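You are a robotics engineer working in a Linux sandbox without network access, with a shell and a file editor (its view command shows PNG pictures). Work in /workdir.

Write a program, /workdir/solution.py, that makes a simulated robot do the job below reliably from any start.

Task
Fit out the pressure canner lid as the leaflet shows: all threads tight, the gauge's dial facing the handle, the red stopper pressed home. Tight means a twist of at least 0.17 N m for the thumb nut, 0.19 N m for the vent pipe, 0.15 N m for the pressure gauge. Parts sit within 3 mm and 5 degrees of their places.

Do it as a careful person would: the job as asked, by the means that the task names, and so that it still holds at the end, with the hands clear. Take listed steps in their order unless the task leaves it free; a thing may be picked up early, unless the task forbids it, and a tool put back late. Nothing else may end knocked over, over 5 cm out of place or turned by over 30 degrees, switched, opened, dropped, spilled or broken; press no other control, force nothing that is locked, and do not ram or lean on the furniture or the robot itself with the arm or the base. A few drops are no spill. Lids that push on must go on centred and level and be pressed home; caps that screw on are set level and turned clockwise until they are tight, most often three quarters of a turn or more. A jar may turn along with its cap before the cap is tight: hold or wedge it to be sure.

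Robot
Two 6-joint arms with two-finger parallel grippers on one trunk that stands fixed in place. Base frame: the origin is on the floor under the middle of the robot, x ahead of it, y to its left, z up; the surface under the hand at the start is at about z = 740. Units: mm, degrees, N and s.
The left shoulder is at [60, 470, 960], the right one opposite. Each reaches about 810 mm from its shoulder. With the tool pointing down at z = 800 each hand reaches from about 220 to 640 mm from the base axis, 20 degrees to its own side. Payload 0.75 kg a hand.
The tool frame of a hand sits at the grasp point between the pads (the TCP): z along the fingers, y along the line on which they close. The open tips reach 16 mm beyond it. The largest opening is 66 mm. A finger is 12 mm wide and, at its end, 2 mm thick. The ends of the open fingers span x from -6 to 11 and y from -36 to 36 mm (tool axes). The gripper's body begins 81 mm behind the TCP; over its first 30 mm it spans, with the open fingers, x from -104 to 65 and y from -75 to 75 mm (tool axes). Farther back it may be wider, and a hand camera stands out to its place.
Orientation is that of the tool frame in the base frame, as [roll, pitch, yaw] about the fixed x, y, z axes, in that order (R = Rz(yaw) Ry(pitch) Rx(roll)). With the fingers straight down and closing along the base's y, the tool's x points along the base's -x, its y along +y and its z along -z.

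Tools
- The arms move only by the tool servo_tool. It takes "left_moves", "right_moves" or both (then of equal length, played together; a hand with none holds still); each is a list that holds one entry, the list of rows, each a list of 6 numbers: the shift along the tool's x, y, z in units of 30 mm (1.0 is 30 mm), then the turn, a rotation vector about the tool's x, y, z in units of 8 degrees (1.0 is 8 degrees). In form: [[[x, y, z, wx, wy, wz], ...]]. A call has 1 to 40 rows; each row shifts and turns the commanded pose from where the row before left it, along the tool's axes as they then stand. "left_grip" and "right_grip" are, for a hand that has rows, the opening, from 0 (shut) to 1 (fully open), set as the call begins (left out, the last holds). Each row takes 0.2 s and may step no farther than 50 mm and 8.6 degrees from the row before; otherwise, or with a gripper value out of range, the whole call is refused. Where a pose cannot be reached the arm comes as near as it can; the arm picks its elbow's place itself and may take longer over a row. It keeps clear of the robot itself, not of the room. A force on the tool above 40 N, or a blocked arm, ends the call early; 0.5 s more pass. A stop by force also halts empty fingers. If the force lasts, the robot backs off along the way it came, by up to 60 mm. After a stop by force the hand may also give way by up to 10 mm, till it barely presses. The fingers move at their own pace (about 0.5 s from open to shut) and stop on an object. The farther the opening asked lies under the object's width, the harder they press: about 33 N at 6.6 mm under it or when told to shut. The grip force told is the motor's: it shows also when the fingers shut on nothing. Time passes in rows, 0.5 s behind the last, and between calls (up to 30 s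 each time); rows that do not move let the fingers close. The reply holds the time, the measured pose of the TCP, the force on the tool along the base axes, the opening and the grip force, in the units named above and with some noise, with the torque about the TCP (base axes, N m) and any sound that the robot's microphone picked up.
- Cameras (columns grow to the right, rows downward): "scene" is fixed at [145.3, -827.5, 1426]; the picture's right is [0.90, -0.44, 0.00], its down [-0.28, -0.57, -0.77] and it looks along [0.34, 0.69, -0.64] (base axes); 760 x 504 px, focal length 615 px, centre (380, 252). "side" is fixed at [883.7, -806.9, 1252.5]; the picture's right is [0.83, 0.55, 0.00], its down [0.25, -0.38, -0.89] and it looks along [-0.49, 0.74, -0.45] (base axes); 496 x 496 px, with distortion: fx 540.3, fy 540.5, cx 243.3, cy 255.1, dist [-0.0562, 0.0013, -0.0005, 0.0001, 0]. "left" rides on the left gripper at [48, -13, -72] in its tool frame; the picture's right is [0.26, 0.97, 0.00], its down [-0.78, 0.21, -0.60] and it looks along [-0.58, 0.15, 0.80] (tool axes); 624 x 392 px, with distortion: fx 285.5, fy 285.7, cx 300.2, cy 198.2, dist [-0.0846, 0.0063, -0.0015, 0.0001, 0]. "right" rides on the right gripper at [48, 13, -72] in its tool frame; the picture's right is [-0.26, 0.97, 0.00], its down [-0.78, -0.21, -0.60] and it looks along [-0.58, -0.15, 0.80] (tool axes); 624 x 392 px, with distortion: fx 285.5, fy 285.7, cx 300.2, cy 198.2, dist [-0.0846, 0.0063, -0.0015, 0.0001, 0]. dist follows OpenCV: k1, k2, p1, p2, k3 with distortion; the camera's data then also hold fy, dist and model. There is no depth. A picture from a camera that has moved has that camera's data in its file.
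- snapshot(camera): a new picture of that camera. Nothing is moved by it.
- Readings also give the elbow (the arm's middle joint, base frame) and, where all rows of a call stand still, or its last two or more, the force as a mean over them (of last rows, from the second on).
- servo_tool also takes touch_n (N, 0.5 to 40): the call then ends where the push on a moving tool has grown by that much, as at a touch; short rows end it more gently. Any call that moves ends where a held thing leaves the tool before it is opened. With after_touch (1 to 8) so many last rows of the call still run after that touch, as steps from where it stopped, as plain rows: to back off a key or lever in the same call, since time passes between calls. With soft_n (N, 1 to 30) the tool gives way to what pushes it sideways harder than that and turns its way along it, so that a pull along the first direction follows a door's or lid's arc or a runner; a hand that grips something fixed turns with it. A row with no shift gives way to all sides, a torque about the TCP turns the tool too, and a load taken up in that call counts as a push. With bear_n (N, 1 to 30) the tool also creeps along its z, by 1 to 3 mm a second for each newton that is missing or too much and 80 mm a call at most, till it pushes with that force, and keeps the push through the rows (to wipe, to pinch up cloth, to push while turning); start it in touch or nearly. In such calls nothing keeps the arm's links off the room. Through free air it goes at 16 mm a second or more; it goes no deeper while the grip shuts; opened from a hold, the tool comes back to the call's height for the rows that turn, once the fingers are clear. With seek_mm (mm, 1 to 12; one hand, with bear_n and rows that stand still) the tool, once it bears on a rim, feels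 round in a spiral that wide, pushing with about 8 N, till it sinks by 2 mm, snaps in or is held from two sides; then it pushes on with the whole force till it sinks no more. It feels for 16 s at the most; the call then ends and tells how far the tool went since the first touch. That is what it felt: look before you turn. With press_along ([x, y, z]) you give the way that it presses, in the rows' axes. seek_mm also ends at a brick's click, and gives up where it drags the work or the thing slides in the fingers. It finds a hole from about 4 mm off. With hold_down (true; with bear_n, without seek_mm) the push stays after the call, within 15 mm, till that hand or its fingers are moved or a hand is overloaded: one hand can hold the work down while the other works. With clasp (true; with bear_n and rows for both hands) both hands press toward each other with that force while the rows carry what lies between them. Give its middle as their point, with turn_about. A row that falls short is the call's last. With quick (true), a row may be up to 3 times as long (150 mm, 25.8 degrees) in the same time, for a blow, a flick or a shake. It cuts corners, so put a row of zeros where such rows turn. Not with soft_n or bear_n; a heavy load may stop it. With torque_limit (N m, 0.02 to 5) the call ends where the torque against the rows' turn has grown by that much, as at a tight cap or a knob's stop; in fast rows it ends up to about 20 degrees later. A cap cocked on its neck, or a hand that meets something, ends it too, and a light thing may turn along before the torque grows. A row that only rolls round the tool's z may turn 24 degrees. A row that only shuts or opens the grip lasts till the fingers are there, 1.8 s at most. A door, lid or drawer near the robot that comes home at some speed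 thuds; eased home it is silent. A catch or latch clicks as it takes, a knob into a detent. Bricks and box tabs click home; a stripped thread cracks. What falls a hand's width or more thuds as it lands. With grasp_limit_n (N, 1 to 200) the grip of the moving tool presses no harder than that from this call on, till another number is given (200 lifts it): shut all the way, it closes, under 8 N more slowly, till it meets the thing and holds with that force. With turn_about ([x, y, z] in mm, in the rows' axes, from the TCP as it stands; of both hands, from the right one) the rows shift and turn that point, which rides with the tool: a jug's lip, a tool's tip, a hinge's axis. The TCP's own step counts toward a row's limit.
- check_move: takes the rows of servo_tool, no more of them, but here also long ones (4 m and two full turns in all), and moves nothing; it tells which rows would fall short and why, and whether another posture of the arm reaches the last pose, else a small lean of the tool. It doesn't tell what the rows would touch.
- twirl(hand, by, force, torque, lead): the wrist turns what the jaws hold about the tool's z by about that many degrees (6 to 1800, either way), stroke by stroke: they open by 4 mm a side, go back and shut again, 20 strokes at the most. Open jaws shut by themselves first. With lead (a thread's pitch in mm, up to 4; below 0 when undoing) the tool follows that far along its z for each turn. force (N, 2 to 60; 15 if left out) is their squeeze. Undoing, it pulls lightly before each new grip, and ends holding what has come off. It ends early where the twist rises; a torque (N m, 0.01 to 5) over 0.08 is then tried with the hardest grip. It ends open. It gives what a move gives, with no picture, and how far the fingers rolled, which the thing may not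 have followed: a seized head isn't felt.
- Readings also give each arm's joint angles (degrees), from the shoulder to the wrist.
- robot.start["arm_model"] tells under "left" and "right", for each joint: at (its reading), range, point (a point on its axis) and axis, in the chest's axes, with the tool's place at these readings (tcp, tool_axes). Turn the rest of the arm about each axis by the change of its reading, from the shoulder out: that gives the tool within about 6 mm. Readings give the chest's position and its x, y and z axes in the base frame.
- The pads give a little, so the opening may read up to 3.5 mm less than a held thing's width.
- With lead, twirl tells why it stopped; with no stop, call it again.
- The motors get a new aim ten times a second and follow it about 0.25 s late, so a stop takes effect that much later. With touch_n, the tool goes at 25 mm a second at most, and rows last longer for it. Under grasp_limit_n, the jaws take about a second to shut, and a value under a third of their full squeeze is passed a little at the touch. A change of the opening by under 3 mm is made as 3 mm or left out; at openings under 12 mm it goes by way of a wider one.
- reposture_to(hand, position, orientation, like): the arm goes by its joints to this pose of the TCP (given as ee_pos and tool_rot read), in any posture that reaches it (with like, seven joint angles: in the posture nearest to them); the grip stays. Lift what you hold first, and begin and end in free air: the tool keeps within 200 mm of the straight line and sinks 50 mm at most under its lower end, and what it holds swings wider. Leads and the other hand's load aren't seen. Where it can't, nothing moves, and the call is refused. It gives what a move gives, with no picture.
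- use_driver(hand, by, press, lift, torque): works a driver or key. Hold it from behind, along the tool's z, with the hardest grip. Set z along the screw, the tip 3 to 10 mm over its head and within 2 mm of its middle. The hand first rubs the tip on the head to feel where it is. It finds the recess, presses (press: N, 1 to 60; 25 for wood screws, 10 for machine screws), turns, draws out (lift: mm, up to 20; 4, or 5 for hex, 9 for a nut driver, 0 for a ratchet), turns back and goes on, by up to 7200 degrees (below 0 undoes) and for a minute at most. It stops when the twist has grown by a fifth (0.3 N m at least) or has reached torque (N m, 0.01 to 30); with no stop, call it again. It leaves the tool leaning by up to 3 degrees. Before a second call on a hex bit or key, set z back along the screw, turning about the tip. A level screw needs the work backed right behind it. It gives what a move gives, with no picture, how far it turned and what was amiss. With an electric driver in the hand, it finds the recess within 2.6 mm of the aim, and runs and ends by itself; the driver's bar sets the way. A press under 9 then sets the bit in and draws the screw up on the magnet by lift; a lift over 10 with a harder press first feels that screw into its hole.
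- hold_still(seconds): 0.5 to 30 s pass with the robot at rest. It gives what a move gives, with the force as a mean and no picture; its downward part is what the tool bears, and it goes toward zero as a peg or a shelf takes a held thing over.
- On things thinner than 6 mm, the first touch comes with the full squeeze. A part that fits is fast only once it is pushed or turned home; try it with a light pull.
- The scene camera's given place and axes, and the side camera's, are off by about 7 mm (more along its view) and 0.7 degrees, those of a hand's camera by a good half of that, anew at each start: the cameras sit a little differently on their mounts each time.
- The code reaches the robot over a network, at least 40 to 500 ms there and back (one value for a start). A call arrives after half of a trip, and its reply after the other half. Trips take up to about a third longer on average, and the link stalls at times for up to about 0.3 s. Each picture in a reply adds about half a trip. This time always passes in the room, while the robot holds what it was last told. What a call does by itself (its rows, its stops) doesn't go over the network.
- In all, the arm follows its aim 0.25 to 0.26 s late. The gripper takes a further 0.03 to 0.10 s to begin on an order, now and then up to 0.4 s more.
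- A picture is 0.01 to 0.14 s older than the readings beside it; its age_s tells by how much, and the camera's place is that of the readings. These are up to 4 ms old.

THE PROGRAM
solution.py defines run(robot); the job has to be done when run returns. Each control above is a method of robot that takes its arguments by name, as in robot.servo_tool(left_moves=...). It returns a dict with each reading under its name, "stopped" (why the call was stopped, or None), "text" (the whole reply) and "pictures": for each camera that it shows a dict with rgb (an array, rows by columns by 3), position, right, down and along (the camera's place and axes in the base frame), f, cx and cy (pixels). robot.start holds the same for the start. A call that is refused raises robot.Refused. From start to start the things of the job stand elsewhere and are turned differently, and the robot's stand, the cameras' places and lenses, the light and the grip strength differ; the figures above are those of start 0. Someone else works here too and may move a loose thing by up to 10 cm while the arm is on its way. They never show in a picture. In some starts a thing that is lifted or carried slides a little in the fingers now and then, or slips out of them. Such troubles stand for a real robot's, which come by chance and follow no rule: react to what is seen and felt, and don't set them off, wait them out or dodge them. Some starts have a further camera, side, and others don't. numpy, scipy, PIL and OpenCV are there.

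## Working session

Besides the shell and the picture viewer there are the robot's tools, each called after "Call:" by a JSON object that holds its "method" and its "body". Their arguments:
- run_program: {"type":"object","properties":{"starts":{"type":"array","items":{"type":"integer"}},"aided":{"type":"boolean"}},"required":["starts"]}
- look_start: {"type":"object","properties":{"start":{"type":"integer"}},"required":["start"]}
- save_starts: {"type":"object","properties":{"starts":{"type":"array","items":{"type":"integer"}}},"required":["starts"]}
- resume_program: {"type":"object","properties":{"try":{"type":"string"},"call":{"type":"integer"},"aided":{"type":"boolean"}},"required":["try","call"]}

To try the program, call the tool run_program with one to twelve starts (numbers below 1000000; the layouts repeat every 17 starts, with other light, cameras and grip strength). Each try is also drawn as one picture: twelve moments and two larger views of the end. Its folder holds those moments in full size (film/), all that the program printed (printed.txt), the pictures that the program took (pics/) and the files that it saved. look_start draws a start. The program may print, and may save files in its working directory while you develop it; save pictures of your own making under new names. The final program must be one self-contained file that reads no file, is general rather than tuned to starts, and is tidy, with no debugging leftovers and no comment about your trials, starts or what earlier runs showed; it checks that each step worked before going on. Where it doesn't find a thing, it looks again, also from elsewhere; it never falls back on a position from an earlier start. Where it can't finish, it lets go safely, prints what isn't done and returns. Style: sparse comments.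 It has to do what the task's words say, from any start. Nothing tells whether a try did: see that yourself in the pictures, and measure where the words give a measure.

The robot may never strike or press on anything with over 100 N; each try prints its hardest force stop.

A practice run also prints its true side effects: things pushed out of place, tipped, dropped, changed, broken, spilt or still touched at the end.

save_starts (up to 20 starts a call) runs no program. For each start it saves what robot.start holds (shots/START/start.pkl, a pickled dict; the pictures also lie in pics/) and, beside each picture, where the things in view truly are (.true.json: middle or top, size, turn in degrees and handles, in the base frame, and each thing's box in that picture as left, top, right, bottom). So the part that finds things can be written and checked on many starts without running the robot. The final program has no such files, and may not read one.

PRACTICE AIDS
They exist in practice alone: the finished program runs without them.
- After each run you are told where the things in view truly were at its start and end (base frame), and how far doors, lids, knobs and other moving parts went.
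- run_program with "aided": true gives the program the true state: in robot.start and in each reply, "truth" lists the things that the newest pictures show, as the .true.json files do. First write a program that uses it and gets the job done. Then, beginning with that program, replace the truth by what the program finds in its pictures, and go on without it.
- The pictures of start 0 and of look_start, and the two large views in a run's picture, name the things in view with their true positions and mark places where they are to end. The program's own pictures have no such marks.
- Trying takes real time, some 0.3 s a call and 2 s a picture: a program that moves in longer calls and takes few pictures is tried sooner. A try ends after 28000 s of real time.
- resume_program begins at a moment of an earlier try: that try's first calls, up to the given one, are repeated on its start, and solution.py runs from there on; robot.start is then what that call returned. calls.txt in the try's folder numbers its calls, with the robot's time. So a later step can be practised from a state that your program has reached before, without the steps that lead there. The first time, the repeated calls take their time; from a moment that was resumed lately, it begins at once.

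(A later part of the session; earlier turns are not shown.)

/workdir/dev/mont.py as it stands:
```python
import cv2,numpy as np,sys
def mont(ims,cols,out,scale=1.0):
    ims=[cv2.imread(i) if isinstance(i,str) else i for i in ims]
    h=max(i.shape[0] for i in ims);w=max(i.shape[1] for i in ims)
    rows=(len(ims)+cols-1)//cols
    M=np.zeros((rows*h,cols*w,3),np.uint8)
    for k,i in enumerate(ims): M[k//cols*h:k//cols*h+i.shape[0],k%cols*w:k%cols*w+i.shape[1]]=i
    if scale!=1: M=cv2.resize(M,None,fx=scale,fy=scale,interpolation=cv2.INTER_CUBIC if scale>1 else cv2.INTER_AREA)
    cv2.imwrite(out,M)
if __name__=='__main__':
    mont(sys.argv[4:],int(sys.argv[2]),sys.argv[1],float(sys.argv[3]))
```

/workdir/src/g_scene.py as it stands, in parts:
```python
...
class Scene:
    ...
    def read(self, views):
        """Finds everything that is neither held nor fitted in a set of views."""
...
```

Call:
{"method": "run_program", "body": {"starts": [1,7,0,5,3,11], "aided": true}}

```text
start 1: the program ran to its end; ended at 1981 s after 1281 calls; force stops 0; side effects: none; picture: runs/023_start1/film.png
truly, at the start (base frame, mm): canner lid middle [399.0, -92.0, 780.0], turned -92.0 degrees; bridge handle middle [532.0, 213.0, 763.0], turned 51.0 degrees; sealing washer middle [375.0, 210.0, 759.0], turned -90.0 degrees; sealing washer middle [375.0, 150.0, 759.0], turned -90.0 degrees; pressure regulator middle [410.0, -452.0, 773.0], turned -167.0 degrees; weight ring middle [320.0, -344.0, 755.0], turned -40.0 degrees; weight ring middle [423.0, -337.0, 755.0], turned -77.0 degrees; thumb nut middle [368.0, 299.0, 754.0], turned -31.0 degrees; thumb nut middle [283.0, 187.0, 758.0], turned -144.0 degrees; vent pipe middle [278.0, 266.0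, 759.0], turned 99.0 degrees; pressure gauge middle [490.0, -378.0, 761.0], turned 42.0 degrees; safety stopper middle [280.0, 95.0, 759.0], turned 110.0 degrees; canner parts board middle [405.0, 180.0, 751.0], turned -90.0 degrees; canner parts board middle [383.0, -376.0, 749.0], turned -94.0 degrees
truly, at the end (base frame, mm): canner lid middle [400.0, -105.0, 780.0], turned -100.0 degrees; bridge handle middle [400.0, -104.0, 793.0], turned 80.0 degrees; sealing washer middle [474.0, -118.0, 784.0], turned -130.0 degrees; sealing washer middle [334.0, -63.0, 784.0], turned 154.0 degrees; pressure regulator middle [334.0, -64.0, 827.0], turned -134.0 degrees; weight ring middle [334.0, -64.0, 824.0], turned 160.0 degrees; weight ring middle [335.0, -64.0, 814.0], turned -162.0 degrees; thumb nut middle [409.0, -47.0, 818.0], turned 168.0 degrees; thumb nut middle [390.0, -162.0, 818.0], turned 56.0 degrees; vent pipe middle [334.0, -63.0, 808.0], turned 140.0 degrees; pressure gauge middle [475.0, -117.0, 823.0], turned -99.0 degrees; safety stopper middle [326.0, -143.0, 787.0], turned -47.0 degrees; canner parts board middle [383.0, -376.0, 749.0], turned -94.0 degrees; canner parts board middle [405.0, 180.0, 751.0], turned -90.0 degrees
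Setback: stopped in row 1 (left hand): the held thing left the tool; the commanded pose is now the measured one
Setback: stopped in row 5 (right hand): the arm was blocked; the commanded pose is now the measured one
done 11
calls 1281 clock 1981 real 3969 cpu 211

start 7: the program ran to its end; ended at 2983 s after 1900 calls; force stops 0; side effects: none; picture: runs/023_start7/film.png
truly, at the start (base frame, mm): canner lid middle [406.0, 19.0, 780.0], turned -90.0 degrees; bridge handle middle [550.0, 289.0, 763.0], turned 38.0 degrees; sealing washer middle [375.0, 310.0, 759.0], turned -90.0 degrees; sealing washer middle [375.0, 250.0, 759.0], turned -90.0 degrees; pressure regulator middle [281.0, -238.0, 773.0], turned 161.0 degrees; weight ring middle [399.0, -377.0, 755.0], turned 94.0 degrees; weight ring middle [328.0, -378.0, 755.0], turned 89.0 degrees; thumb nut middle [310.0, 368.0, 758.0], turned 61.0 degrees; thumb nut middle [265.0, 349.0, 758.0], turned 159.0 degrees; vent pipe middle [445.0, 373.0, 759.0], turned 67.0 degrees; pressure gauge middle [512.0, -240.0, 761.0], turned 114.0 degrees; safety stopper middle [328.0, 404.0, 751.0], turned -178.0 degrees; canner parts board middle [405.0, 280.0, 751.0], turned -90.0 degrees; canner lid leaflet middle [684.0, -34.0, 873.0], turned -88.0 degrees; canner parts board middle [403.0, -277.0, 749.0], turned -94.0 degrees
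truly, at the end (base frame, mm): canner lid middle [402.0, 16.0, 780.0], turned -90.0 degrees; bridge handle middle [402.0, 16.0, 793.0], turned -90.0 degrees; sealing washer middle [477.0, 17.0, 784.0], turned -46.0 degrees; sealing washer middle [330.0, 46.0, 784.0], turned 41.0 degrees; pressure regulator middle [281.0, -238.0, 773.0], turned 161.0 degrees; weight ring middle [399.0, -377.0, 755.0], turned 94.0 degrees; weight ring middle [328.0, -378.0, 755.0], turned 89.0 degrees; thumb nut middle [402.0, 74.0, 818.0], turned 135.0 degrees; thumb nut middle [402.0, -42.0, 818.0], turned -128.0 degrees; vent pipe middle [330.0, 46.0, 808.0], turned 148.0 degrees; pressure gauge middle [478.0, 17.0, 829.0], turned -10.0 degrees; safety stopper middle [328.0, 404.0, 751.0], turned -178.0 degrees; canner parts board middle [405.0, 280.0, 751.0], turned -90.0 degrees; canner parts board middle [403.0, -277.0, 749.0], turned -94.0 degrees; blue t-shirt middle [585.0, -566.0, 768.0], its own corners (two of the hem, then the upper outer ends) [[522.0, -548.0, 742.0], [551.0, -635.0, 742.0], [581.0, -662.0, 741.0], [541.0, -484.0, 741.0]], the middle of its top edge [685.0, -587.0, 742.0], 20% lying open
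Setback: stopped in row 2 (left hand): the held thing left the tool; the commanded pose is now the measured one
Setback: the lid is no longer where it was
Setback: the lid is no longer where it was
Setback: the lid is no longer where it was
Setback: the lid is no longer where it was
Setback: the lid is no longer where it was
Setback: the lid is no longer where it was
Setback: the lid is no longer where it was
Setback: the lid is no longer where it was
Setback: the lid is no longer where it was
Not done: the gauge is not fitted
Not done: the stopper is not fitted
Not done: the regulator is not fitted
Not done: the first weight ring is not fitted
Not done: the second weight ring is not fitted
done 6
calls 1900 clock 2983 real 5155 cpu 506

start 0: the program ran to its end; ended at 2216 s after 1350 calls; force stops 0; side effects: none; picture: runs/023_start0/film.png
truly, at the start (base frame, mm): canner lid middle [506.0, -105.0, 780.0], turned -87.0 degrees; bridge handle middle [603.0, 233.0, 767.0], turned -69.0 degrees; sealing washer middle [475.0, 210.0, 759.0], turned -90.0 degrees; sealing washer middle [475.0, 150.0, 759.0], turned -90.0 degrees; pressure regulator middle [484.0, -402.0, 773.0], turned 86.0 degrees; weight ring middle [378.0, -349.0, 755.0], turned 147.0 degrees; weight ring middle [595.0, -336.0, 755.0], turned -7.0 degrees; thumb nut middle [507.0, 78.0, 758.0], turned -60.0 degrees; thumb nut middle [433.0, 33.0, 748.0], turned -170.0 degrees; vent pipe middle [319.0, 294.0, 749.0], turned -63.0 degrees; pressure gauge middle [392.0, -464.0, 761.0], turned -67.0 degrees; safety stopper middle [534.0, 247.0, 759.0], turned -128.0 degrees; canner parts board middle [505.0, -380.0, 749.0], turned -90.0 degrees; canner parts board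 middle [505.0, 180.0, 751.0], turned -90.0 degrees
truly, at the end (base frame, mm): canner lid middle [502.0, -95.0, 780.0], turned -85.0 degrees; bridge handle middle [502.0, -95.0, 793.0], turned -85.0 degrees; sealing washer middle [429.0, -71.0, 784.0], turned -133.0 degrees; sealing washer middle [578.0, -89.0, 784.0], turned 95.0 degrees; pressure regulator middle [428.0, -71.0, 827.0], turned -167.0 degrees; weight ring middle [427.0, -71.0, 824.0], turned -174.0 degrees; weight ring middle [427.0, -71.0, 814.0], turned 104.0 degrees; thumb nut middle [507.0, -153.0, 818.0], turned 3.0 degrees; thumb nut middle [498.0, -37.0, 818.0], turned -46.0 degrees; vent pipe middle [428.0, -71.0, 808.0], turned 82.0 degrees; pressure gauge middle [578.0, -89.0, 823.0], turned -84.0 degrees; safety stopper middle [440.0, -150.0, 788.0], turned 120.0 degrees; canner parts board middle [507.0, -379.0, 749.0], turned -90.0 degrees
Setback: stopped in row 3 (right hand): the arm was blocked; the commanded pose is now the measured one
Setback: stopped in row 5 (right hand): the arm was blocked; the commanded pose is now the measured one
done 11
calls 1350 clock 2216 real 4459 cpu 207

start 5: the program ran to its end; ended at 3795 s after 2477 calls; force stops 0; side effects: none; picture: runs/023_start5/film.png
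truly, at the start (base frame, mm): canner lid middle [458.0, -47.0, 780.0], turned -172.0 degrees; bridge handle middle [642.0, 274.0, 757.0], turned -108.0 degrees; sealing washer middle [404.0, 285.0, 759.0], turned -83.0 degrees; sealing washer middle [411.0, 226.0, 759.0], turned -83.0 degrees; pressure regulator middle [312.0, -295.0, 773.0], turned -163.0 degrees; weight ring middle [453.0, -402.0, 755.0], turned 133.0 degrees; weight ring middle [393.0, -289.0, 755.0], turned 1.0 degrees; thumb nut middle [465.0, 345.0, 758.0], turned 120.0 degrees; thumb nut middle [299.0, 208.0, 758.0], turned -113.0 degrees; vent pipe middle [296.0, 330.0, 759.0], turned 99.0 degrees; pressure gauge middle [330.0, -385.0, 761.0], turned 173.0 degrees; safety stopper middle [330.0, 165.0, 759.0], turned -23.0 degrees; canner parts board middle [451.0, -335.0, 749.0], turned -93.0 degrees; canner parts board middle [438.0, 259.0, 751.0], turned -83.0 degrees; canner lid leaflet middle [730.0, -87.0, 873.0], turned -91.0 degrees
truly, at the end (base frame, mm): canner lid middle [463.0, -50.0, 780.0], turned -172.0 degrees; bridge handle middle [463.0, -50.0, 793.0], turned -173.0 degrees; sealing washer middle [473.0, -124.0, 784.0], turned 123.0 degrees; sealing washer middle [482.0, 25.0, 784.0], turned -168.0 degrees; pressure regulator middle [483.0, 25.0, 827.0], turned -61.0 degrees; weight ring middle [483.0, 25.0, 814.0], turned 140.0 degrees; weight ring middle [483.0, 26.0, 824.0], turned -37.0 degrees; thumb nut middle [405.0, -58.0, 818.0], turned -55.0 degrees; thumb nut middle [520.0, -42.0, 818.0], turned -154.0 degrees; vent pipe middle [483.0, 26.0, 808.0], turned 118.0 degrees; pressure gauge middle [473.0, -125.0, 823.0], turned -171.0 degrees; safety stopper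 middle [404.0, 9.0, 787.0], turned -123.0 degrees; canner parts board middle [451.0, -335.0, 749.0], turned -93.0 degrees; canner parts board middle [438.0, 260.0, 751.0], turned -83.0 degrees
Setback: stopped in row 10 (right hand): the arm was blocked; the commanded pose is now the measured one
Setback: the gauge is not seen on its thread
Setback: the gauge is not in its place
Setback: the gauge is not seen on its thread
Setback: the gauge is not in its place
Setback: stopped in row 7 (right hand): the arm was blocked; the commanded pose is now the measured one
Setback: stopped in row 5 (right hand): the arm was blocked; the commanded pose is now the measured one
done 11
calls 2477 clock 3795 real 7417 cpu 367

start 3: the program ran to its end; ended at 2350 s after 1589 calls; force stops 0; side effects: none; picture: runs/023_start3/film.png
truly, at the start (base frame, mm): canner lid middle [516.0, -2.0, 780.0], turned -86.0 degrees; bridge handle middle [679.0, 291.0, 763.0], turned 24.0 degrees; sealing washer middle [475.0, 310.0, 759.0], turned -90.0 degrees; sealing washer middle [475.0, 250.0, 759.0], turned -90.0 degrees; pressure regulator middle [563.0, -233.0, 773.0], turned -133.0 degrees; weight ring middle [409.0, -313.0, 755.0], turned -6.0 degrees; weight ring middle [479.0, -366.0, 755.0], turned 175.0 degrees; thumb nut middle [421.0, 193.0, 758.0], turned 143.0 degrees; thumb nut middle [360.0, 252.0, 758.0], turned -14.0 degrees; vent pipe middle [417.0, 378.0, 759.0], turned -16.0 degrees; pressure gauge middle [543.0, -387.0, 761.0], turned 169.0 degrees; safety stopper middle [518.0, 263.0, 759.0], turned -130.0 degrees; canner parts board middle [505.0, 280.0, 751.0], turned -90.0 degrees; canner parts board middle [505.0, -280.0, 749.0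], turned -90.0 degrees
truly, at the end (base frame, mm): canner lid middle [516.0, -1.0, 780.0], turned -82.0 degrees; bridge handle middle [515.0, -1.0, 793.0], turned -82.0 degrees; sealing washer middle [475.0, 310.0, 759.0], turned -90.0 degrees; sealing washer middle [475.0, 250.0, 759.0], turned -90.0 degrees; pressure regulator middle [563.0, -233.0, 773.0], turned -133.0 degrees; weight ring middle [409.0, -313.0, 755.0], turned -6.0 degrees; weight ring middle [479.0, -366.0, 755.0], turned 175.0 degrees; thumb nut middle [449.0, 73.0, 784.0], turned 141.0 degrees; thumb nut middle [508.0, 56.0, 818.0], turned -159.0 degrees; vent pipe middle [417.0, 378.0, 759.0], turned -16.0 degrees; pressure gauge middle [543.0, -387.0, 761.0], turned 169.0 degrees; safety stopper middle [518.0, 263.0, 759.0], turned -130.0 degrees; canner parts board middle [505.0, 280.0, 751.0], turned -90.0 degrees; canner parts board middle [505.0, -280.0, 749.0], turned -90.0 degrees
Setback: the thumb nut cannot be brought into a fitting grasp
Setback: stopped in row 6 (left hand): the held thing left the tool; the commanded pose is now the measured one
Setback: the thumb nut cannot be brought into a fitting grasp
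Setback: stopped in row 6 (left hand): the held thing left the tool; the commanded pose is now the measured one
Setback: the thumb nut cannot be brought into a fitting grasp
Setback: the thumb nut cannot be brought into a fitting grasp
Setback: the thumb nut cannot be brought into a fitting grasp
Setback: the thumb nut cannot be brought into a fitting grasp
Setback: stopped in row 11 (left hand): the held thing left the tool; the commanded pose is now the measured one
Setback: stopped in row 6 (left hand): the held thing left the tool; the commanded pose is now the measured one
Not done: the second thumb nut is not fitted
Not done: the washer of the vent is not fitted
Not done: the washer of the gauge is not fitted
Not done: the vent pipe is not fitted
Not done: the gauge is not fitted
Not done: the stopper is not fitted
Not done: the regulator is not fitted
Not done: the first weight ring is not fitted
Not done: the second weight ring is not fitted
done 2
calls 1589 clock 2350 real 3655 cpu 252

start 11: the program ran to its end; ended at 3210 s after 2024 calls; force stops 0; side effects: none; picture: runs/023_start11/film.png
truly, at the start (base frame, mm): canner lid middle [525.0, -100.0, 780.0], turned -90.0 degrees; bridge handle middle [682.0, 209.0, 763.0], turned 141.0 degrees; sealing washer middle [473.0, 207.0, 759.0], turned -91.0 degrees; sealing washer middle [472.0, 147.0, 759.0], turned -91.0 degrees; pressure regulator middle [542.0, -483.0, 773.0], turned -164.0 degrees; weight ring middle [480.0, -397.0, 755.0], turned -18.0 degrees; weight ring middle [561.0, -381.0, 755.0], turned 62.0 degrees; thumb nut middle [312.0, 124.0, 748.0], turned -104.0 degrees; thumb nut middle [395.0, 78.0, 758.0], turned -3.0 degrees; vent pipe middle [383.0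, 291.0, 754.0], turned 106.0 degrees; pressure gauge middle [624.0, -378.0, 761.0], turned 70.0 degrees; safety stopper middle [555.0, 265.0, 759.0], turned 21.0 degrees; canner parts board middle [503.0, 176.0, 751.0], turned -91.0 degrees; canner parts board middle [499.0, -374.0, 749.0], turned -93.0 degrees
truly, at the end (base frame, mm): canner lid middle [523.0, -100.0, 780.0], turned -89.0 degrees; bridge handle middle [523.0, -100.0, 793.0], turned 91.0 degrees; sealing washer middle [451.0, -71.0, 784.0], turned 103.0 degrees; sealing washer middle [598.0, -99.0, 784.0], turned 75.0 degrees; pressure regulator middle [451.0, -71.0, 827.0], turned -51.0 degrees; weight ring middle [451.0, -71.0, 824.0], turned -124.0 degrees; weight ring middle [451.0, -72.0, 814.0], turned -141.0 degrees; thumb nut middle [522.0, -42.0, 818.0], turned -67.0 degrees; thumb nut middle [524.0, -158.0, 818.0], turned 85.0 degrees; vent pipe middle [451.0, -71.0, 808.0], turned 171.0 degrees; pressure gauge middle [599.0, -99.0, 823.0], turned -89.0 degrees; safety stopper middle [457.0, -151.0, 787.0], turned -21.0 degrees; canner parts board middle [499.0, -374.0, 749.0], turned -93.0 degrees
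Setback: the gauge does not face the handle
Setback: the gauge does not face the handle
Setback: a pose is beyond the reach of the right arm
done 11
calls 2024 clock 3210 real 6527 cpu 257
```

```bash
cd /workdir; for s in 1 0 5 11; do echo "== $s"; grep -n -B4 'TROUBLE' runs/023_start$s/notes.txt | grep -v '== state' | sed -E 's/^[0-9]+[-:]//; s/ [0-9]+s / /; s/(stroke [-0-9.]+ [0-9.]+ [^ ]+ ).*(( [^ ]+){5})$/\1..\2/; s/; the commanded pose is now the measured one//' | grep -v '!!' | cut -c1-190; done
```

```text
== 1
#110 insert handle 0 [-1.2 1.1 2.7] [-0.3 -0.1 -0.4] [-0.5 0.0 -5.0] [-0.7 0.2 -6.3] [-0.3 -0.1 -9.3] [1.6 -0.9 4.2]
#111   down 65.80 [-0.4 0.3 67.5] [0.3 -0.2 5.4]
#112   down 57.80 [-2.8 -0.6 57.6] [0.8 -2.9 4.6]
#113 TROUBLE stopped in row 1 (left hand): the held thing left the tool
--
#1230   dragged [-0.7 0.9 0.0] 7.50 0.44 22.10
#1231   dragged [-1.7 0.7 0.0] 21.45 0.14 26.00
#1232   dragged [-1.4 2.3 0.0] 19.32 0.14 29.10
#1233 TROUBLE stopped in row 5 (right hand): the arm was blocked
== 0
#608   dragged [-2.5 1.7 0.0] -3.58 0.03 27.60
#609   dragged [-1.7 1.2 0.0] -3.05 0.04 27.60
#610   dragged [-0.2 0.5 0.0] -0.62 0.05 27.60
#611 TROUBLE stopped in row 3 (right hand): the arm was blocked
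--
#1298   dragged [0.4 0.4 0.0] -7.65 0.26 21.90
#1299   dragged [2.9 -2.4 0.0] -14.35 0.13 24.60
#1300   dragged [3.7 -3.5 0.0] -21.90 0.09 28.10
#1301 TROUBLE stopped in row 5 (right hand): the arm was blocked
== 5
#177   dragged [-3.2 0.6 0.0] 6.61 2.09 21.30
#178   dragged [-2.3 2.1 0.0] 17.73 1.18 24.30
#179   dragged [-6.1 3.5 0.0] 32.43 0.46 30.80
#180 TROUBLE stopped in row 10 (right hand): the arm was blocked
--
#1267 shut [-0.3 0.1 0.2] 53.60 56
#1275 pull [-0.7 0.7 1.7] [4.5 -4.5 -6.0]
#1282 lid 0.58 [0.5 0.2 -0.3] 0.00
#1282 regrip 0.05 [0.0 -0.0 -0.1] 1.10
#1282 TROUBLE the gauge is not seen on its thread
--
#1300 travel left 0 57.71 [496.7 146.2 833.0] [29.2 46.4 63.0 20.4 72.2 -98.4]
#1303 travel left 0 59.87 [366.5 164.8 860.0] [44.1 23.6 96.4 1.3 60.6 -17.2]
#1306 travel left 0 6.74 [290.7 35.2 860.0] [61.3 33.9 78.7 1.3 68.0 80.0]
#1309 travel left 0 6.35 [413.6 83.1 860.0] [46.8 40.2 67.2 1.3 73.2 -54.5]
#1312 TROUBLE the gauge is not in its place
--
#1835 shut [-0.4 -0.4 0.6] 54.30 56
#1843 pull [-0.8 1.5 2.2] [3.2 -2.4 -6.4]
#1850 lid 0.54 [0.6 -0.1 -0.3] 0.30
#1850 regrip 0.08 [0.0 -0.0 0.4] -5.35
#1850 TROUBLE the gauge is not seen on its thread
--
#1879 travel left 0 38.18 [315.6 173.5 833.0] [50.1 12.8 123.1 -6.3 27.2 15.2]
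#1882 travel left 840 0.53 [281.9 40.0 860.0] [61.9 32.3 81.4 1.3 66.9 80.6]
#1885 travel left 0 6.25 [404.8 87.8 860.0] [47.1 38.2 70.8 1.3 71.5 -54.2]
#1888 found gauge 1.29 [471.3 117.4 754.3] 84.17
#1888 TROUBLE the gauge is not in its place
--
#2405 shut [-0.8 0.1 0.3] 20.90 21
#2406   dragged [-0.2 0.6 0.0] 7.81 0.28 22.00
#2407   dragged [-0.4 0.3 0.0] 22.57 0.15 26.20
#2408 TROUBLE stopped in row 7 (right hand): the arm was blocked
--
#2429   dragged [0.5 0.6 0.0] 20.61 0.18 25.80
#2430   dragged [-6.4 4.5 0.0] 19.69 0.24 30.00
#2431   dragged [-8.0 6.0 0.0] 9.38 0.28 30.80
#2432 TROUBLE stopped in row 5 (right hand): the arm was blocked
== 11
#1210 lid 0.69 [-5.5 0.9 -0.4] 1.43
#1210 regrip 0.75 [-0.0 -0.0 1.0] -0.61
#1213 shut [-0.1 0.3 -0.3] 53.40 56
#1221 pull [-0.3 -0.0 6.6] [1.5 1.8 -6.8]
#1221 TROUBLE the gauge does not face the handle
--
#1531 lid 0.70 [-1.4 -1.7 -0.1] 0.70
#1531 regrip 0.77 [-0.0 -0.1 0.5] 0.31
#1534 shut [-0.1 -0.4 1.4] 53.40 56
#1542 pull [0.5 1.4 6.6] [8.9 13.0 -5.1]
#1542 TROUBLE the gauge does not face the handle
--
#1973   dragged [-1.9 -1.3 0.0] 3.08 0.46 30.40
#1974   dragged [-1.5 -0.4 0.0] 0.07 0.29 30.40
#1975   dragged [-0.2 0.8 0.0] 1.36 0.01 30.40
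#1976   dragged [-0.5 0.6 0.0] 3.55 0.10 30.40
#1976 TROUBLE a pose is beyond the reach of the right arm
```

```bash
cd /workdir && f(){ awk -v a=$2 -v b=$3 '{n=substr($1,2)+0; if(n>=a&&n<=b)print}' runs/023_start$1/notes.txt | grep -vE ' travel | == state' | sed -E 's/ [0-9]+s / /; s/(stroke [-0-9.]+ [0-9.]+ [^ ]+ ).*(( [^ ]+){7})$/\1..\2/; s/; the commanded pose is now the measured one//' | cut -c1-${4:-170}; }; declare -f f > dev/f.sh; echo "== 11 gauge"; f 11 960 1221 | grep -vE ' shut | lid 0.[67]'; echo "== 5 gauge"; f 5 1170 1285 | grep -vE ' shut '
```

```text
== 11 gauge
#964 regrip 0.66 [-0.0 -0.0 0.5] -0.07
#973 stroke -1.05 53.40 740:0.03 695:0.08 650:0.03 605:0.06
#980 regrip 0.62 [-0.1 0.0 0.8] -0.55
#989 stroke -0.52 53.40 560:0.06 515:0.05 470:0.04 425:0.01
#996 regrip 0.66 [-0.0 0.0 0.6] 0.02
#1004 stroke -0.87 53.40 381:0.06 336:0.03 291:0.01 246:0.07 245:0.04
#1011 regrip 0.65 [-0.1 0.0 0.7] -0.46
#1019 stroke 2.12 54.20 200:0.08 155:0.05 110:0.06 65:0.08
#1026 regrip 0.68 [-0.0 -0.0 0.5] 0.86
#1049 stroke -0.02 53.80 21:0.07 .. -31:0.05 -39:0.08 -49:0.04 -61:0.07 -76:0.04 -96:0.08 -114:0.06
#1056 regrip 0.61 [-0.1 0.0 0.3] -1.10
#1062 stroke 2.66 55.00 -142:0.28 -144:0.43
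#1073 EXAMINE gauge 0.94 [0.1 -0.2 0.2] 0.59 -144.13
#1073 thread -143.28 False True
#1076 regrip 0.70 [-0.1 0.0 0.0] 0.24
#1087 pull [-0.7 -0.4 1.6] [-7.7 -9.8 -16.2]
#1094 regrip 0.74 [0.0 -0.1 1.0] 0.16
#1107 pull [-2.9 0.3 0.2] [-5.3 -7.2 -13.4]
#1114 regrip 0.69 [-0.1 -0.0 1.1] -1.49
#1127 pull [-0.7 -0.8 2.8] [-11.5 -17.5 -15.9]
#1134 regrip 0.72 [0.2 -0.2 0.8] 0.09
#1145 pull [-1.1 -0.7 2.5] [-10.6 -14.7 -15.2]
#1152 regrip 0.69 [0.1 0.2 0.1] -0.49
#1163 pull [-3.0 -0.3 0.3] [-2.5 -2.8 -13.8]
#1170 regrip 0.71 [-0.0 -0.1 0.9] 0.01
#1183 pull [-1.9 -0.4 1.3] [-7.3 -10.7 -13.3]
#1190 regrip 0.66 [0.1 0.1 1.3] -1.21
#1203 pull [-2.5 -1.0 2.5] [-9.2 -12.8 -16.6]
#1210 regrip 0.75 [-0.0 -0.0 1.0] -0.61
#1221 pull [-0.3 -0.0 6.6] [1.5 1.8 -6.8]
#1221 TROUBLE the gauge does not face the handle
== 5 gauge
#1172 lid 0.66 [-1.2 1.1 -0.1] 0.56
#1172 regrip 0.66 [-0.2 0.0 0.3] -0.17
#1183 pull [-0.2 0.5 2.1] [3.1 -2.1 -7.6]
#1190 lid 0.69 [0.2 -0.3 0.4] 0.06
#1190 regrip 0.72 [0.0 -0.0 0.3] 0.18
#1202 pull [-0.8 1.8 1.8] [2.9 -2.8 -7.4]
#1209 lid 0.67 [-0.4 0.1 -0.1] 0.11
#1209 regrip 0.64 [-0.0 -0.1 0.2] -0.48
#1220 pull [-1.2 1.1 2.4] [0.5 -0.5 -6.9]
#1227 lid 0.67 [0.4 0.2 -0.0] 0.21
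#1227 regrip 0.72 [-0.1 -0.1 0.2] -0.84
#1239 pull [-0.7 1.2 2.4] [3.6 -3.4 -8.0]
#1246 lid 0.67 [0.1 0.3 -0.1] 0.05
#1246 regrip 0.68 [-0.1 0.0 0.4] 0.27
#1257 pull [-0.7 1.6 2.6] [4.4 -4.5 -7.4]
#1264 lid 0.70 [-1.1 0.1 0.4] 0.09
#1264 regrip 0.73 [-0.0 0.0 0.5] 0.17
#1275 pull [-0.7 0.7 1.7] [4.5 -4.5 -6.0]
#1282 lid 0.58 [0.5 0.2 -0.3] 0.00
#1282 regrip 0.05 [0.0 -0.0 -0.1] 1.10
#1282 TROUBLE the gauge is not seen on its thread
```

```bash
cd /workdir && . dev/f.sh; for s in 1 0 5 11; do echo "== $s"; grep -E 'stroke|thread|EXAMINE gauge|pull| on \[' runs/023_start$s/notes.txt | python3 -c "
import sys,re
L=sys.stdin.read().split('\n'); out=[]
for i,l in enumerate(L):
    p=l.split()
    if len(p)<3: continue
    if p[2]=='stroke':
        if float(p[-1].split(':')[1][:5].rstrip('h'))>0.25: print(p[0],'tight',p[3],p[4],*p[5:][-6:])
    elif p[2]=='thread': print(l[:60])
"; done; echo; f 11 880 964 | grep -vE ' shut '; f 5 905 1172 | grep -E 'insert|  on|pull|hold|stroke' | head -24
```

```text
== 1
#359 tight -0.24 23.40 3:0.14 0:0.13 -2:0.15 -4:0.15 -7:0.11 -12:0.36
#555 tight -0.44 23.40 -39:0.05 -49:0.02 -61:0.05 -76:0.05 -93:0.36 -95:0.37
#564 891s thread -95.14 False False
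#846 tight 0.11 23.40 15:0.12 9:0.14 3:0.18 1:0.20 -1:0.31 -3:0.34
#1024 tight 0.48 54.10 11:0.24 9:0.28 7:0.29 4:0.35 2:0.33 -1:0.33
#1035 1594s thread 0.14 False False
== 0
#318 tight -0.25 23.20 -4:0.12 -6:0.23 -9:0.17 -12:0.13 -17:0.21 -19:0.33
#536 tight 0.09 23.50 3:0.13 1:0.12 -1:0.12 -3:0.20 -6:0.26 -8:0.32
#807 tight -0.26 23.20 9:0.02 3:0.18 1:0.21 -1:0.31 -3:0.29 -5:0.35
#1000 tight 0.15 54.30 12:0.25 10:0.30 8:0.31 5:0.36 3:0.28 1:0.56
#1011 1651s thread 1.13 False False
== 5
#345 tight -0.75 23.20 -2:0.08 -4:0.07 -6:0.11 -12:0.14 -17:0.26 -20:0.33
#652 tight -0.22 23.60 60:0.08 15:0.11 9:0.09 4:0.30 2:0.28 -0:0.36
#868 tight -0.67 23.60 -4:0.10 -6:0.20 -8:0.17 -11:0.23 -13:0.28 -15:0.33
#1032 tight -1.48 53.60 69:0.03 25:0.11 16:0.29
#1041 1629s thread 15.53 False True
#1578 tight -0.46 53.60 16:0.20 13:0.21 11:0.25 9:0.27 6:0.25 4:0.30
#1587 2435s thread 4.28 False True
#2188 tight -0.72 54.00 16:0.18 14:0.23 11:0.22 9:0.25 7:0.30 4:0.32
#2197 3338s thread 4.86 False False
== 11
#362 tight -0.80 23.80 -76:0.05 -95:0.03 -119:0.02 -147:0.17 -149:0.27 -152:0.33
#371 618s thread -151.67 False False
#621 tight -0.63 23.80 -48:0.01 -60:-0.01 -75:-0.02 -93:0.15 -115:0.33 -117:0.34
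#630 1024s thread -117.43 False False
#864 tight -0.11 23.40 -20:0.17 -23:0.20 -25:0.31 -27:0.27 -29:0.32 -31:0.44
#1062 tight 2.66 55.00 -142:0.28 -144:0.43
#1073 1713s thread -143.28 False True
#1364 tight -0.92 53.80 17:0.21 14:0.23 12:0.24 9:0.25 7:0.33
#1375 2160s thread 5.59 False True
#1680 tight -1.25 53.80 75:0.09 30:0.06 16:0.12 10:0.23 8:0.34 6:0.32
#1689 2622s thread 4.93 False False

#883 hold gauge fresh 0.97 [31.8 0.1 19.2] [-0.0 0.2 -0.0] [-0.0 -0.1 -0.1] 22.60
#885 hold gauge  1.10 [31.5 0.3 19.8] [-0.3 0.2 0.7] [-0.5 0.1 -0.3] 22.60
#885 direct right inf 104.92
#885 hand over gauge right [392.7 -73.0 837.8] (0, 0, 46.1) 0.00 104.92
#889 hold gauge  1.24 [31.2 0.3 20.1] [-0.3 0.2 0.4] [0.1 0.3 -0.3] 22.60
#897 sees 0.78 [-0.3 0.3 -0.1] 0.81 [0.0 1.0 1.0 1.0 1.0 1.0 1.0]
#899 sees 0.80 [-0.0 -0.1 -0.2] 0.12 [0.0 1.0 1.0 1.0 1.0 1.0 1.0]
#905 hold gauge fresh 1.11 [2.3 0.2 15.2] [0.8 0.2 0.4] [0.3 -0.1 0.5] 54.60
#907 direct left 2.11 0.33
#911 hold gauge  1.11 [2.3 0.1 15.2] [-0.0 -0.1 -0.0] [-0.3 0.1 0.4] 54.60
#911 lid 0.67 [-0.8 1.0 0.6] 0.08
#917 insert gauge 0 [0.3 0.1 3.8] [-0.4 -0.2 4.1] [0.2 0.0 -2.0] [-0.0 -0.8 -1.8] [-1.3 -0.4 -3.2] [-4.1 5.9 -1.4]
#918 hold gauge  1.08 [2.1 0.2 14.1] [-0.0 0.1 -1.1] [0.2 -1.2 1.0] 54.20
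#918 lid 0.62 [0.4 0.0 0.2] 0.05
#918   on [-0.3 -0.1 1.1] 0.98 -0.84
#925 stroke -0.00 53.80 1395:-0.01 1350:0.02 1305:0.00 1260:0.11 1216:0.07 1171:0.07 1144:0.03
#927 pull [-4.3 -0.3 1.7] [-3.7 5.4 -14.5]
#934 lid 0.62 [-4.6 1.1 0.4] 1.41
#934 regrip 0.67 [-0.1 0.0 0.6] -0.29
#942 stroke -0.53 53.80 1099:0.06 1054:0.06 1009:0.06 964:0.04
#949 lid 0.63 [-0.8 0.4 -0.3] 0.14
#949 regrip 0.62 [-0.1 0.0 0.6] -1.16
#957 stroke -0.31 53.40 919:0.03 874:0.07 829:0.05 784:0.02
#964 lid 0.63 [0.5 -0.2 -0.0] 0.24
#964 regrip 0.66 [-0.0 -0.0 0.5] -0.07
#907 hold gauge fresh 1.04 [-0.0 0.5 13.1] [-0.7 0.5 -0.4] [-0.5 -0.3 0.3] 53.60
#913 hold gauge  1.08 [-0.1 0.5 12.4] [-0.1 -0.0 -0.7] [-0.2 -0.3 1.1] 53.60
#922 insert gauge 0 [0.2 -0.5 3.2] [0.2 -0.2 0.2] [-0.0 0.7 -2.1] [0.9 0.6 -3.3] [0.9 0.4 -3.4] [4.2 -5.3 11.0]
#923 hold gauge  1.07 [-0.1 0.4 11.6] [0.0 -0.1 -0.8] [0.5 -0.3 0.4] 53.60
#923   on [0.7 -0.4 0.6] 0.62 -0.55
#929 stroke -0.13 53.20 1395:0.03 1350:0.00 1305:0.07 1261:0.08 1216:0.02 1192:0.10
#931 pull [-3.0 1.1 1.7] [-4.2 4.4 -7.7]
#945 stroke -0.58 54.00 1149:-0.01 1104:0.05 1059:0.07 1014:0.08
#961 stroke -0.35 54.00 969:0.08 924:0.09 879:0.06 834:0.06
#975 stroke -0.71 54.00 790:0.00 744:-0.01 699:0.04 655:0.06
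#989 stroke -0.04 53.60 609:0.02 564:0.07 519:0.06 474:0.02
#1004 stroke 1.31 54.70 429:0.03 384:0.08 339:0.07 294:0.07
#1019 stroke -0.76 53.60 250:0.05 205:0.02 160:0.07 115:0.01 113:0.06
#1032 stroke -1.48 53.60 69:0.03 25:0.11 16:0.29
#1055 pull [-2.2 1.3 -0.0] [-3.9 2.8 -14.5]
#1073 pull [-1.6 1.4 0.2] [-1.3 0.2 -15.1]
#1093 pull [-1.5 1.1 0.4] [0.3 -1.3 -14.4]
#1111 pull [-1.5 1.2 -0.0] [0.6 -1.4 -14.0]
#1129 pull [-1.4 0.8 0.1] [3.4 -3.9 -13.9]
#1147 pull [-2.2 1.2 0.3] [-2.0 1.0 -15.3]
#1165 pull [-1.2 0.9 0.3] [0.7 -3.1 -15.3]
```

```bash
cd /workdir && . dev/f.sh; grep -n 'TROUBLE' runs/023_start7/notes.txt | head -4 | cut -c1-100; n=$(grep 'TROUBLE' runs/023_start7/notes.txt | sed -n 2p | cut -d' ' -f1 | tr -d '#'); f 7 $((n-62)) $((n+100)) | cut -c1-150; echo == 3; f 3 330 560 | grep -vE 'shut|last look|hold |stroke|regrip| lid 0' | head -40
```

```text
410:#1081 1606s TROUBLE stopped in row 2 (left hand): the held thing left the tool; the commanded po
449:#1174 1734s TROUBLE the lid is no longer where it was
487:#1260 1876s TROUBLE the lid is no longer where it was
525:#1346 2021s TROUBLE the lid is no longer where it was
#1174 find lid 0.61
#1174 found weight ring 1.53 [399.5 -377.6 756.0] 2.23
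#1174 found weight ring 1.53 [328.3 -377.9 756.1] 0.00
#1174 found regulator 1.38 [281.6 -238.2 774.2] 0.01
#1174 found stopper 1.33 [328.0 404.8 747.9] 0.00
#1174 TROUBLE the lid is no longer where it was
#1176 STEP gauge
#1182 lid 0.39 [0.3 0.2 0.7] 0.16
#1182 lid 0.40 [0.3 0.1 0.5] 0.13
#1260 find lid 0.62
#1260 found weight ring 1.56 [328.2 -378.0 755.9] 0.00
#1260 found weight ring 1.53 [399.4 -377.8 756.1] 0.00
#1260 found regulator 1.39 [281.6 -238.1 774.3] 0.01
#1260 found stopper 1.35 [327.8 405.0 748.0] 0.00
#1260 TROUBLE the lid is no longer where it was
#1262 STEP gauge
#1268 lid 0.38 [0.2 -0.0 0.4] 0.20
#1268 lid 0.41 [0.1 0.1 0.5] 0.14
== 3
#338 STEP second thumb nut
#338 stage 145 35.69 35.69 [-91.0 5.3] 3.21
#344 locate thumb nut 1.27 1.26 [0.1 -0.3 0.1] 0.00 0.77 0.00
#344 pick thumb nut left 5.19 (0, 0, 8) lean 0.77 0.00
#355 direct left inf 1.25
#355 put down thumb nut 20.49 [375.0 72.0 774.0] 0.00
#368 locate thumb nut 1.36 1.33 [-0.3 0.4 0.8] 0.14 1.34 0.00
#368 pick thumb nut left 5.25 (0, 0, 8) lean 1.34 0.00
#368 TIGHT WAY left 1060 -3.07 [374.8 69.7 821.6] [53.5 40.7 74.4 -4.4 67.7 -51.9]
#377 direct left inf 0.33
#377 put down thumb nut 20.49 [375.0 72.0 774.0] 0.00
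#390 locate thumb nut 1.50 1.46 [0.2 -0.6 1.1] 0.06 2.12 0.00
#390 pick thumb nut left 5.61 (0, 0, 8) lean 2.12 0.00
#390 TIGHT WAY left 1060 -5.27 [376.7 74.2 821.1] [51.8 39.4 76.9 -0.8 65.2 124.8]
#400 direct left inf 0.43
#400 put down thumb nut 20.49 [375.0 72.0 774.0] 0.00
#413 locate thumb nut 1.36 1.37 [0.3 0.3 0.6] 0.02 1.53 1.57
#413 pick thumb nut left 5.45 (0, 0, 8) lean 1.53 0.00
#422 direct left inf 0.34
#422 put down thumb nut 20.49 [375.0 72.0 774.0] 0.00
#435 locate thumb nut 1.50 1.47 [-0.5 -0.8 0.8] 0.27 1.90 0.00
#435 pick thumb nut left 5.44 (0, 0, 8) lean 1.90 0.00
#444 direct left inf 0.48
#444 put down thumb nut 20.49 [375.0 72.0 774.0] 0.00
#457 locate thumb nut 1.32 1.32 [-0.9 1.3 -0.1] 0.56 1.64 0.00
#457 pick thumb nut left 5.31 (0, 0, 8) lean 1.64 0.00
#466 direct left inf 0.66
#466 put down thumb nut 20.49 [375.0 72.0 774.0] 0.00
#473 TROUBLE the thumb nut cannot be brought into a fitting grasp
#479 STEP second thumb nut
#479 stage 145 36.46 36.46 [-91.0 5.3] 3.21
#485 locate thumb nut 1.38 1.37 [0.9 -0.8 1.1] 0.20 1.36 0.00
#485 pick thumb nut left 5.43 (0, 0, 8) lean 1.36 0.00
#494 direct left inf 0.55
#494 put down thumb nut 20.49 [375.0 72.0 774.0] 0.00
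#507 locate thumb nut 1.35 1.36 [0.1 1.9 0.9] 0.66 1.48 0.00
#507 pick thumb nut left 5.20 (0, 0, 8) lean 1.48 0.00
#515 !! stopped in row 6 (left hand): the held thing left the tool 
#515 TROUBLE stopped in row 6 (left hand): the held thing left the tool
#534 found thumb nut 1.39 [376.1 71.6 780.8] 0.00
```

```bash
cd /workdir && . dev/f.sh; f 7 1000 1100 | cut -c1-170; grep -E 'travel' runs/023_start7/notes.txt | awk '{n=substr($1,2)+0; if(n>=1083&&n<=1096)print}' | cut -c1-120; python3 dev/show.py 023_start7 3 420 1091 1094 1179 1182 2>&1 | tail -3; sed -n 1,30p dev/show.py
```

```text
#1002 shut [0.7 -1.0 0.9] 53.30 56
#1010 pull [-0.5 0.8 0.1] [1.7 -3.0 -14.3]
#1017 lid 0.73 [-0.2 0.4 0.0] 0.11
#1017 regrip 0.73 [0.0 0.1 0.4] -0.30
#1020 shut [-0.2 0.4 0.6] 53.60 56
#1028 pull [-0.4 0.4 0.1] [-0.8 1.0 -14.3]
#1035 lid 0.65 [-0.2 0.2 -0.1] 0.08
#1035 regrip 0.62 [-0.1 -0.1 -0.3] -1.78
#1038 shut [0.8 0.3 0.6] 53.80 56
#1046 pull [-0.2 0.2 2.0] [2.5 -1.6 -8.2]
#1053 lid 0.68 [-0.3 -0.2 -0.1] 0.03
#1053 regrip 0.74 [-0.0 0.1 0.8] 1.64
#1058 shut [-0.7 0.3 1.0] 53.30 56
#1066 pull [-0.4 0.8 2.9] [2.7 -2.4 -7.6]
#1073 lid 0.72 [0.6 0.5 0.1] 0.28
#1073 regrip 0.74 [-0.0 0.0 0.5] 0.22
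#1076 shut [0.1 0.2 0.4] 53.60 56
#1081 !! stopped in row 2 (left hand): the held thing left the tool 
#1081 TROUBLE stopped in row 2 (left hand): the held thing left the tool
#1088 STEP gauge
#1096 lid 0.38 [2.0 0.3 0.7] 0.02
#1096 lid 0.39 [2.0 0.2 0.6] 0.13
#1088 1614s travel left 0 82.72 [250.0 450.0 1030.0] [6.6 -31.8 125.1 -1.0 86.7 4.2]
#1090 1619s travel right 0 5.59 [359.2 32.2 883.4] [65.0 47.0 52.5 -17.7 73.1 70.7]
#1093 1625s travel right 0 10.29 [359.2 32.2 883.4] [65.0 47.0 52.5 -17.7 73.1 70.7]
#1096 1627s travel right 0 5.04 [250.0 -450.0 1030.0] [6.5 -32.1 125.6 -0.8 86.3 8.5]
    d=glob.glob('/workdir/runs/'+run.replace('_','_start'))[0]
      ~~~~~~~~~~~~~~~~~~~~~~~~~~~~~~~~~~~~~~~~~~~~~~~~~~~~~^^^
IndexError: list index out of range
# show.py run cols scale call[:half] ...   pictures with the kept overlays; half = crop about the overlay
import sys,glob,pickle,cv2,numpy as np,os
sys.path.insert(0,'/workdir/dev')
from mont import mont
run=sys.argv[1]; cols=int(sys.argv[2]); size=int(sys.argv[3]); ims=[]; cache={}
for a in sys.argv[4:]:
    if '_' in a: run=a; continue
    d=glob.glob('/workdir/runs/'+run.replace('_','_start'))[0]
    if d not in cache: cache[d]=pickle.load(open(d+'/log.pkl','rb'))
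    L=cache[d]; shots=[n+1 for n,l in enumerate(L['log']) for c in l[2]['pictures']]
    pngs=[f for f in sorted(glob.glob(d+'/pics/*.png'),key=lambda f:int(os.path.basename(f).split('_')[0])) if not os.path.basename(f).startswith('000')]
    mode=a[-1] if a[-1] in 'cdnm' else ''; n=int(a.rstrip('cdnm')); k=max(i for i,s in enumerate(shots) if s<=n); n=shots[k]
    im=cv2.imread(pngs[k]); K=[x[1] for x in L['kept'] if x[0]==n]
    if mode in('c','d','m') and K:
        u=K[0]; c=(u.min(0)+u.max(0))/2; h=max((u.max(0)-u.min(0)).max()*(0.8 if mode!='d' else 1.6),40); s=size/(2*h); w=hh=size
    else: c=np.array([312,196.]); s=size/624; w,hh=size,int(392*s)
    M=np.array([[-s,0,w/2+s*c[0]],[0,-s,hh/2+s*c[1]]]); im=cv2.warpAffine(im,M,(w,hh),flags=cv2.INTER_CUBIC)
    if mode not in('n','m'):
        for u,col in zip(K,[(255,0,255),(0,255,0),(0,200,255)]*3):
            for x in u@M[:,:2].T+M[:,2]:
                if np.abs(x).max()<5000: cv2.circle(im,tuple(np.round(x*8).astype(int).tolist()),5,col,-1,cv2.LINE_AA,3)
    cv2.putText(im,run+' #%d'%n,(3,14),0,0.5,(0,0,255),1,cv2.LINE_AA); ims.append(im)
mont(ims,cols,'/workdir/v/a.png')
```

```bash
cd /workdir && ls runs | grep 023; python3 dev/show.py x 2 560 023_7 1073 1093 1096 && echo ok
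```

```text
023_start0
023_start1
023_start11
023_start3
023_start5
023_start7
ok
```

View /workdir/v/a.png

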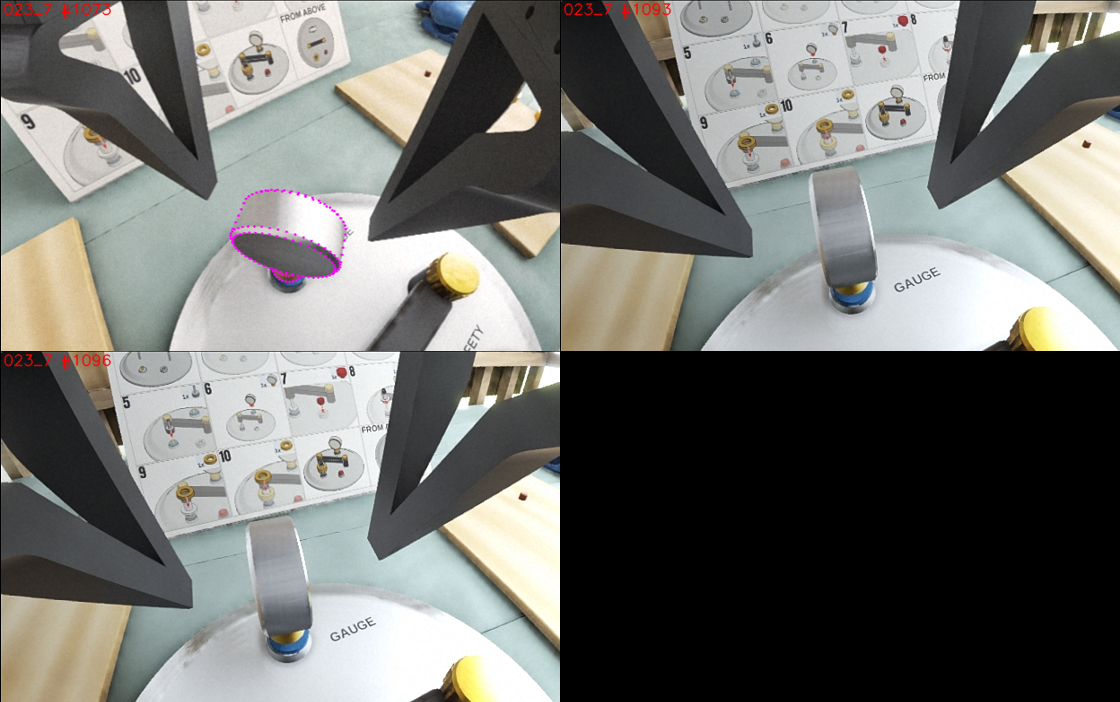

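```bash
cd /workdir && sed -n '/^def restore/,$p' dev/lib.py; . dev/f.sh; f 7 820 1000 | grep -E 'stroke|thread|EXAM|  on|insert' | cut -c1-150
```

```text
def restore(run,only=None):
    """views of a run with its calibration, and its stashed states as (call, tag, scene, state)"""
    V,L,mod=load(run.replace('_','_start'),None,only); S=[n for n in L['notes'] if n[1]=='state']; g=[n for n in L['notes'] if n[1]=='ground'][0]
    for h,a in zip(HANDS,S[0][3]['arms']): mod[h].values=a['values'].copy(); mod[h].camera_offset=a['off']; mod[h].grey=a['grey']
    for v in V: v.update(); mask_fingers(v,5)
    out=[]
    for n,_,tag,st in S:
        sc=Scene(); sc.lid=st['lid']; sc.ground=g[2].astype(np.float32); sc.table=g[3]; sc.floor=g[4].astype(np.float32) if len(g)>4 else np.where(sc.ground>sc.ground.min()+25,sc.ground.min(),sc.ground)
        for p,(pl,ol,arm,ih,w) in zip(sc.parts,st['parts']): p.place,p.on_lid,p.arm,p.in_hand=pl,ol,arm,ih
        out.append((n,tag,sc,st))
    return V,L,mod,out
#826 stroke -0.19 53.80 830:0.05 785:0.08 740:0.06 695:0.02
#842 stroke 0.24 53.30 650:0.08 605:0.09 560:0.00 515:0.02
#856 stroke -0.46 53.30 470:0.09 424:0.05 379:0.01 335:0.07
#871 stroke -1.46 53.30 290:0.07 245:0.08 201:0.03 155:0.01
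#891 stroke -0.44 53.80 110:0.09 .. 21:0.02 15:0.07 9:0.07 3:0.15 1:0.17 -1:0.24 -4:0.35
#904 EXAMINE gauge 1.11 [0.4 0.1 0.4] 0.45 -4.69
#904 thread -5.33 False True
```

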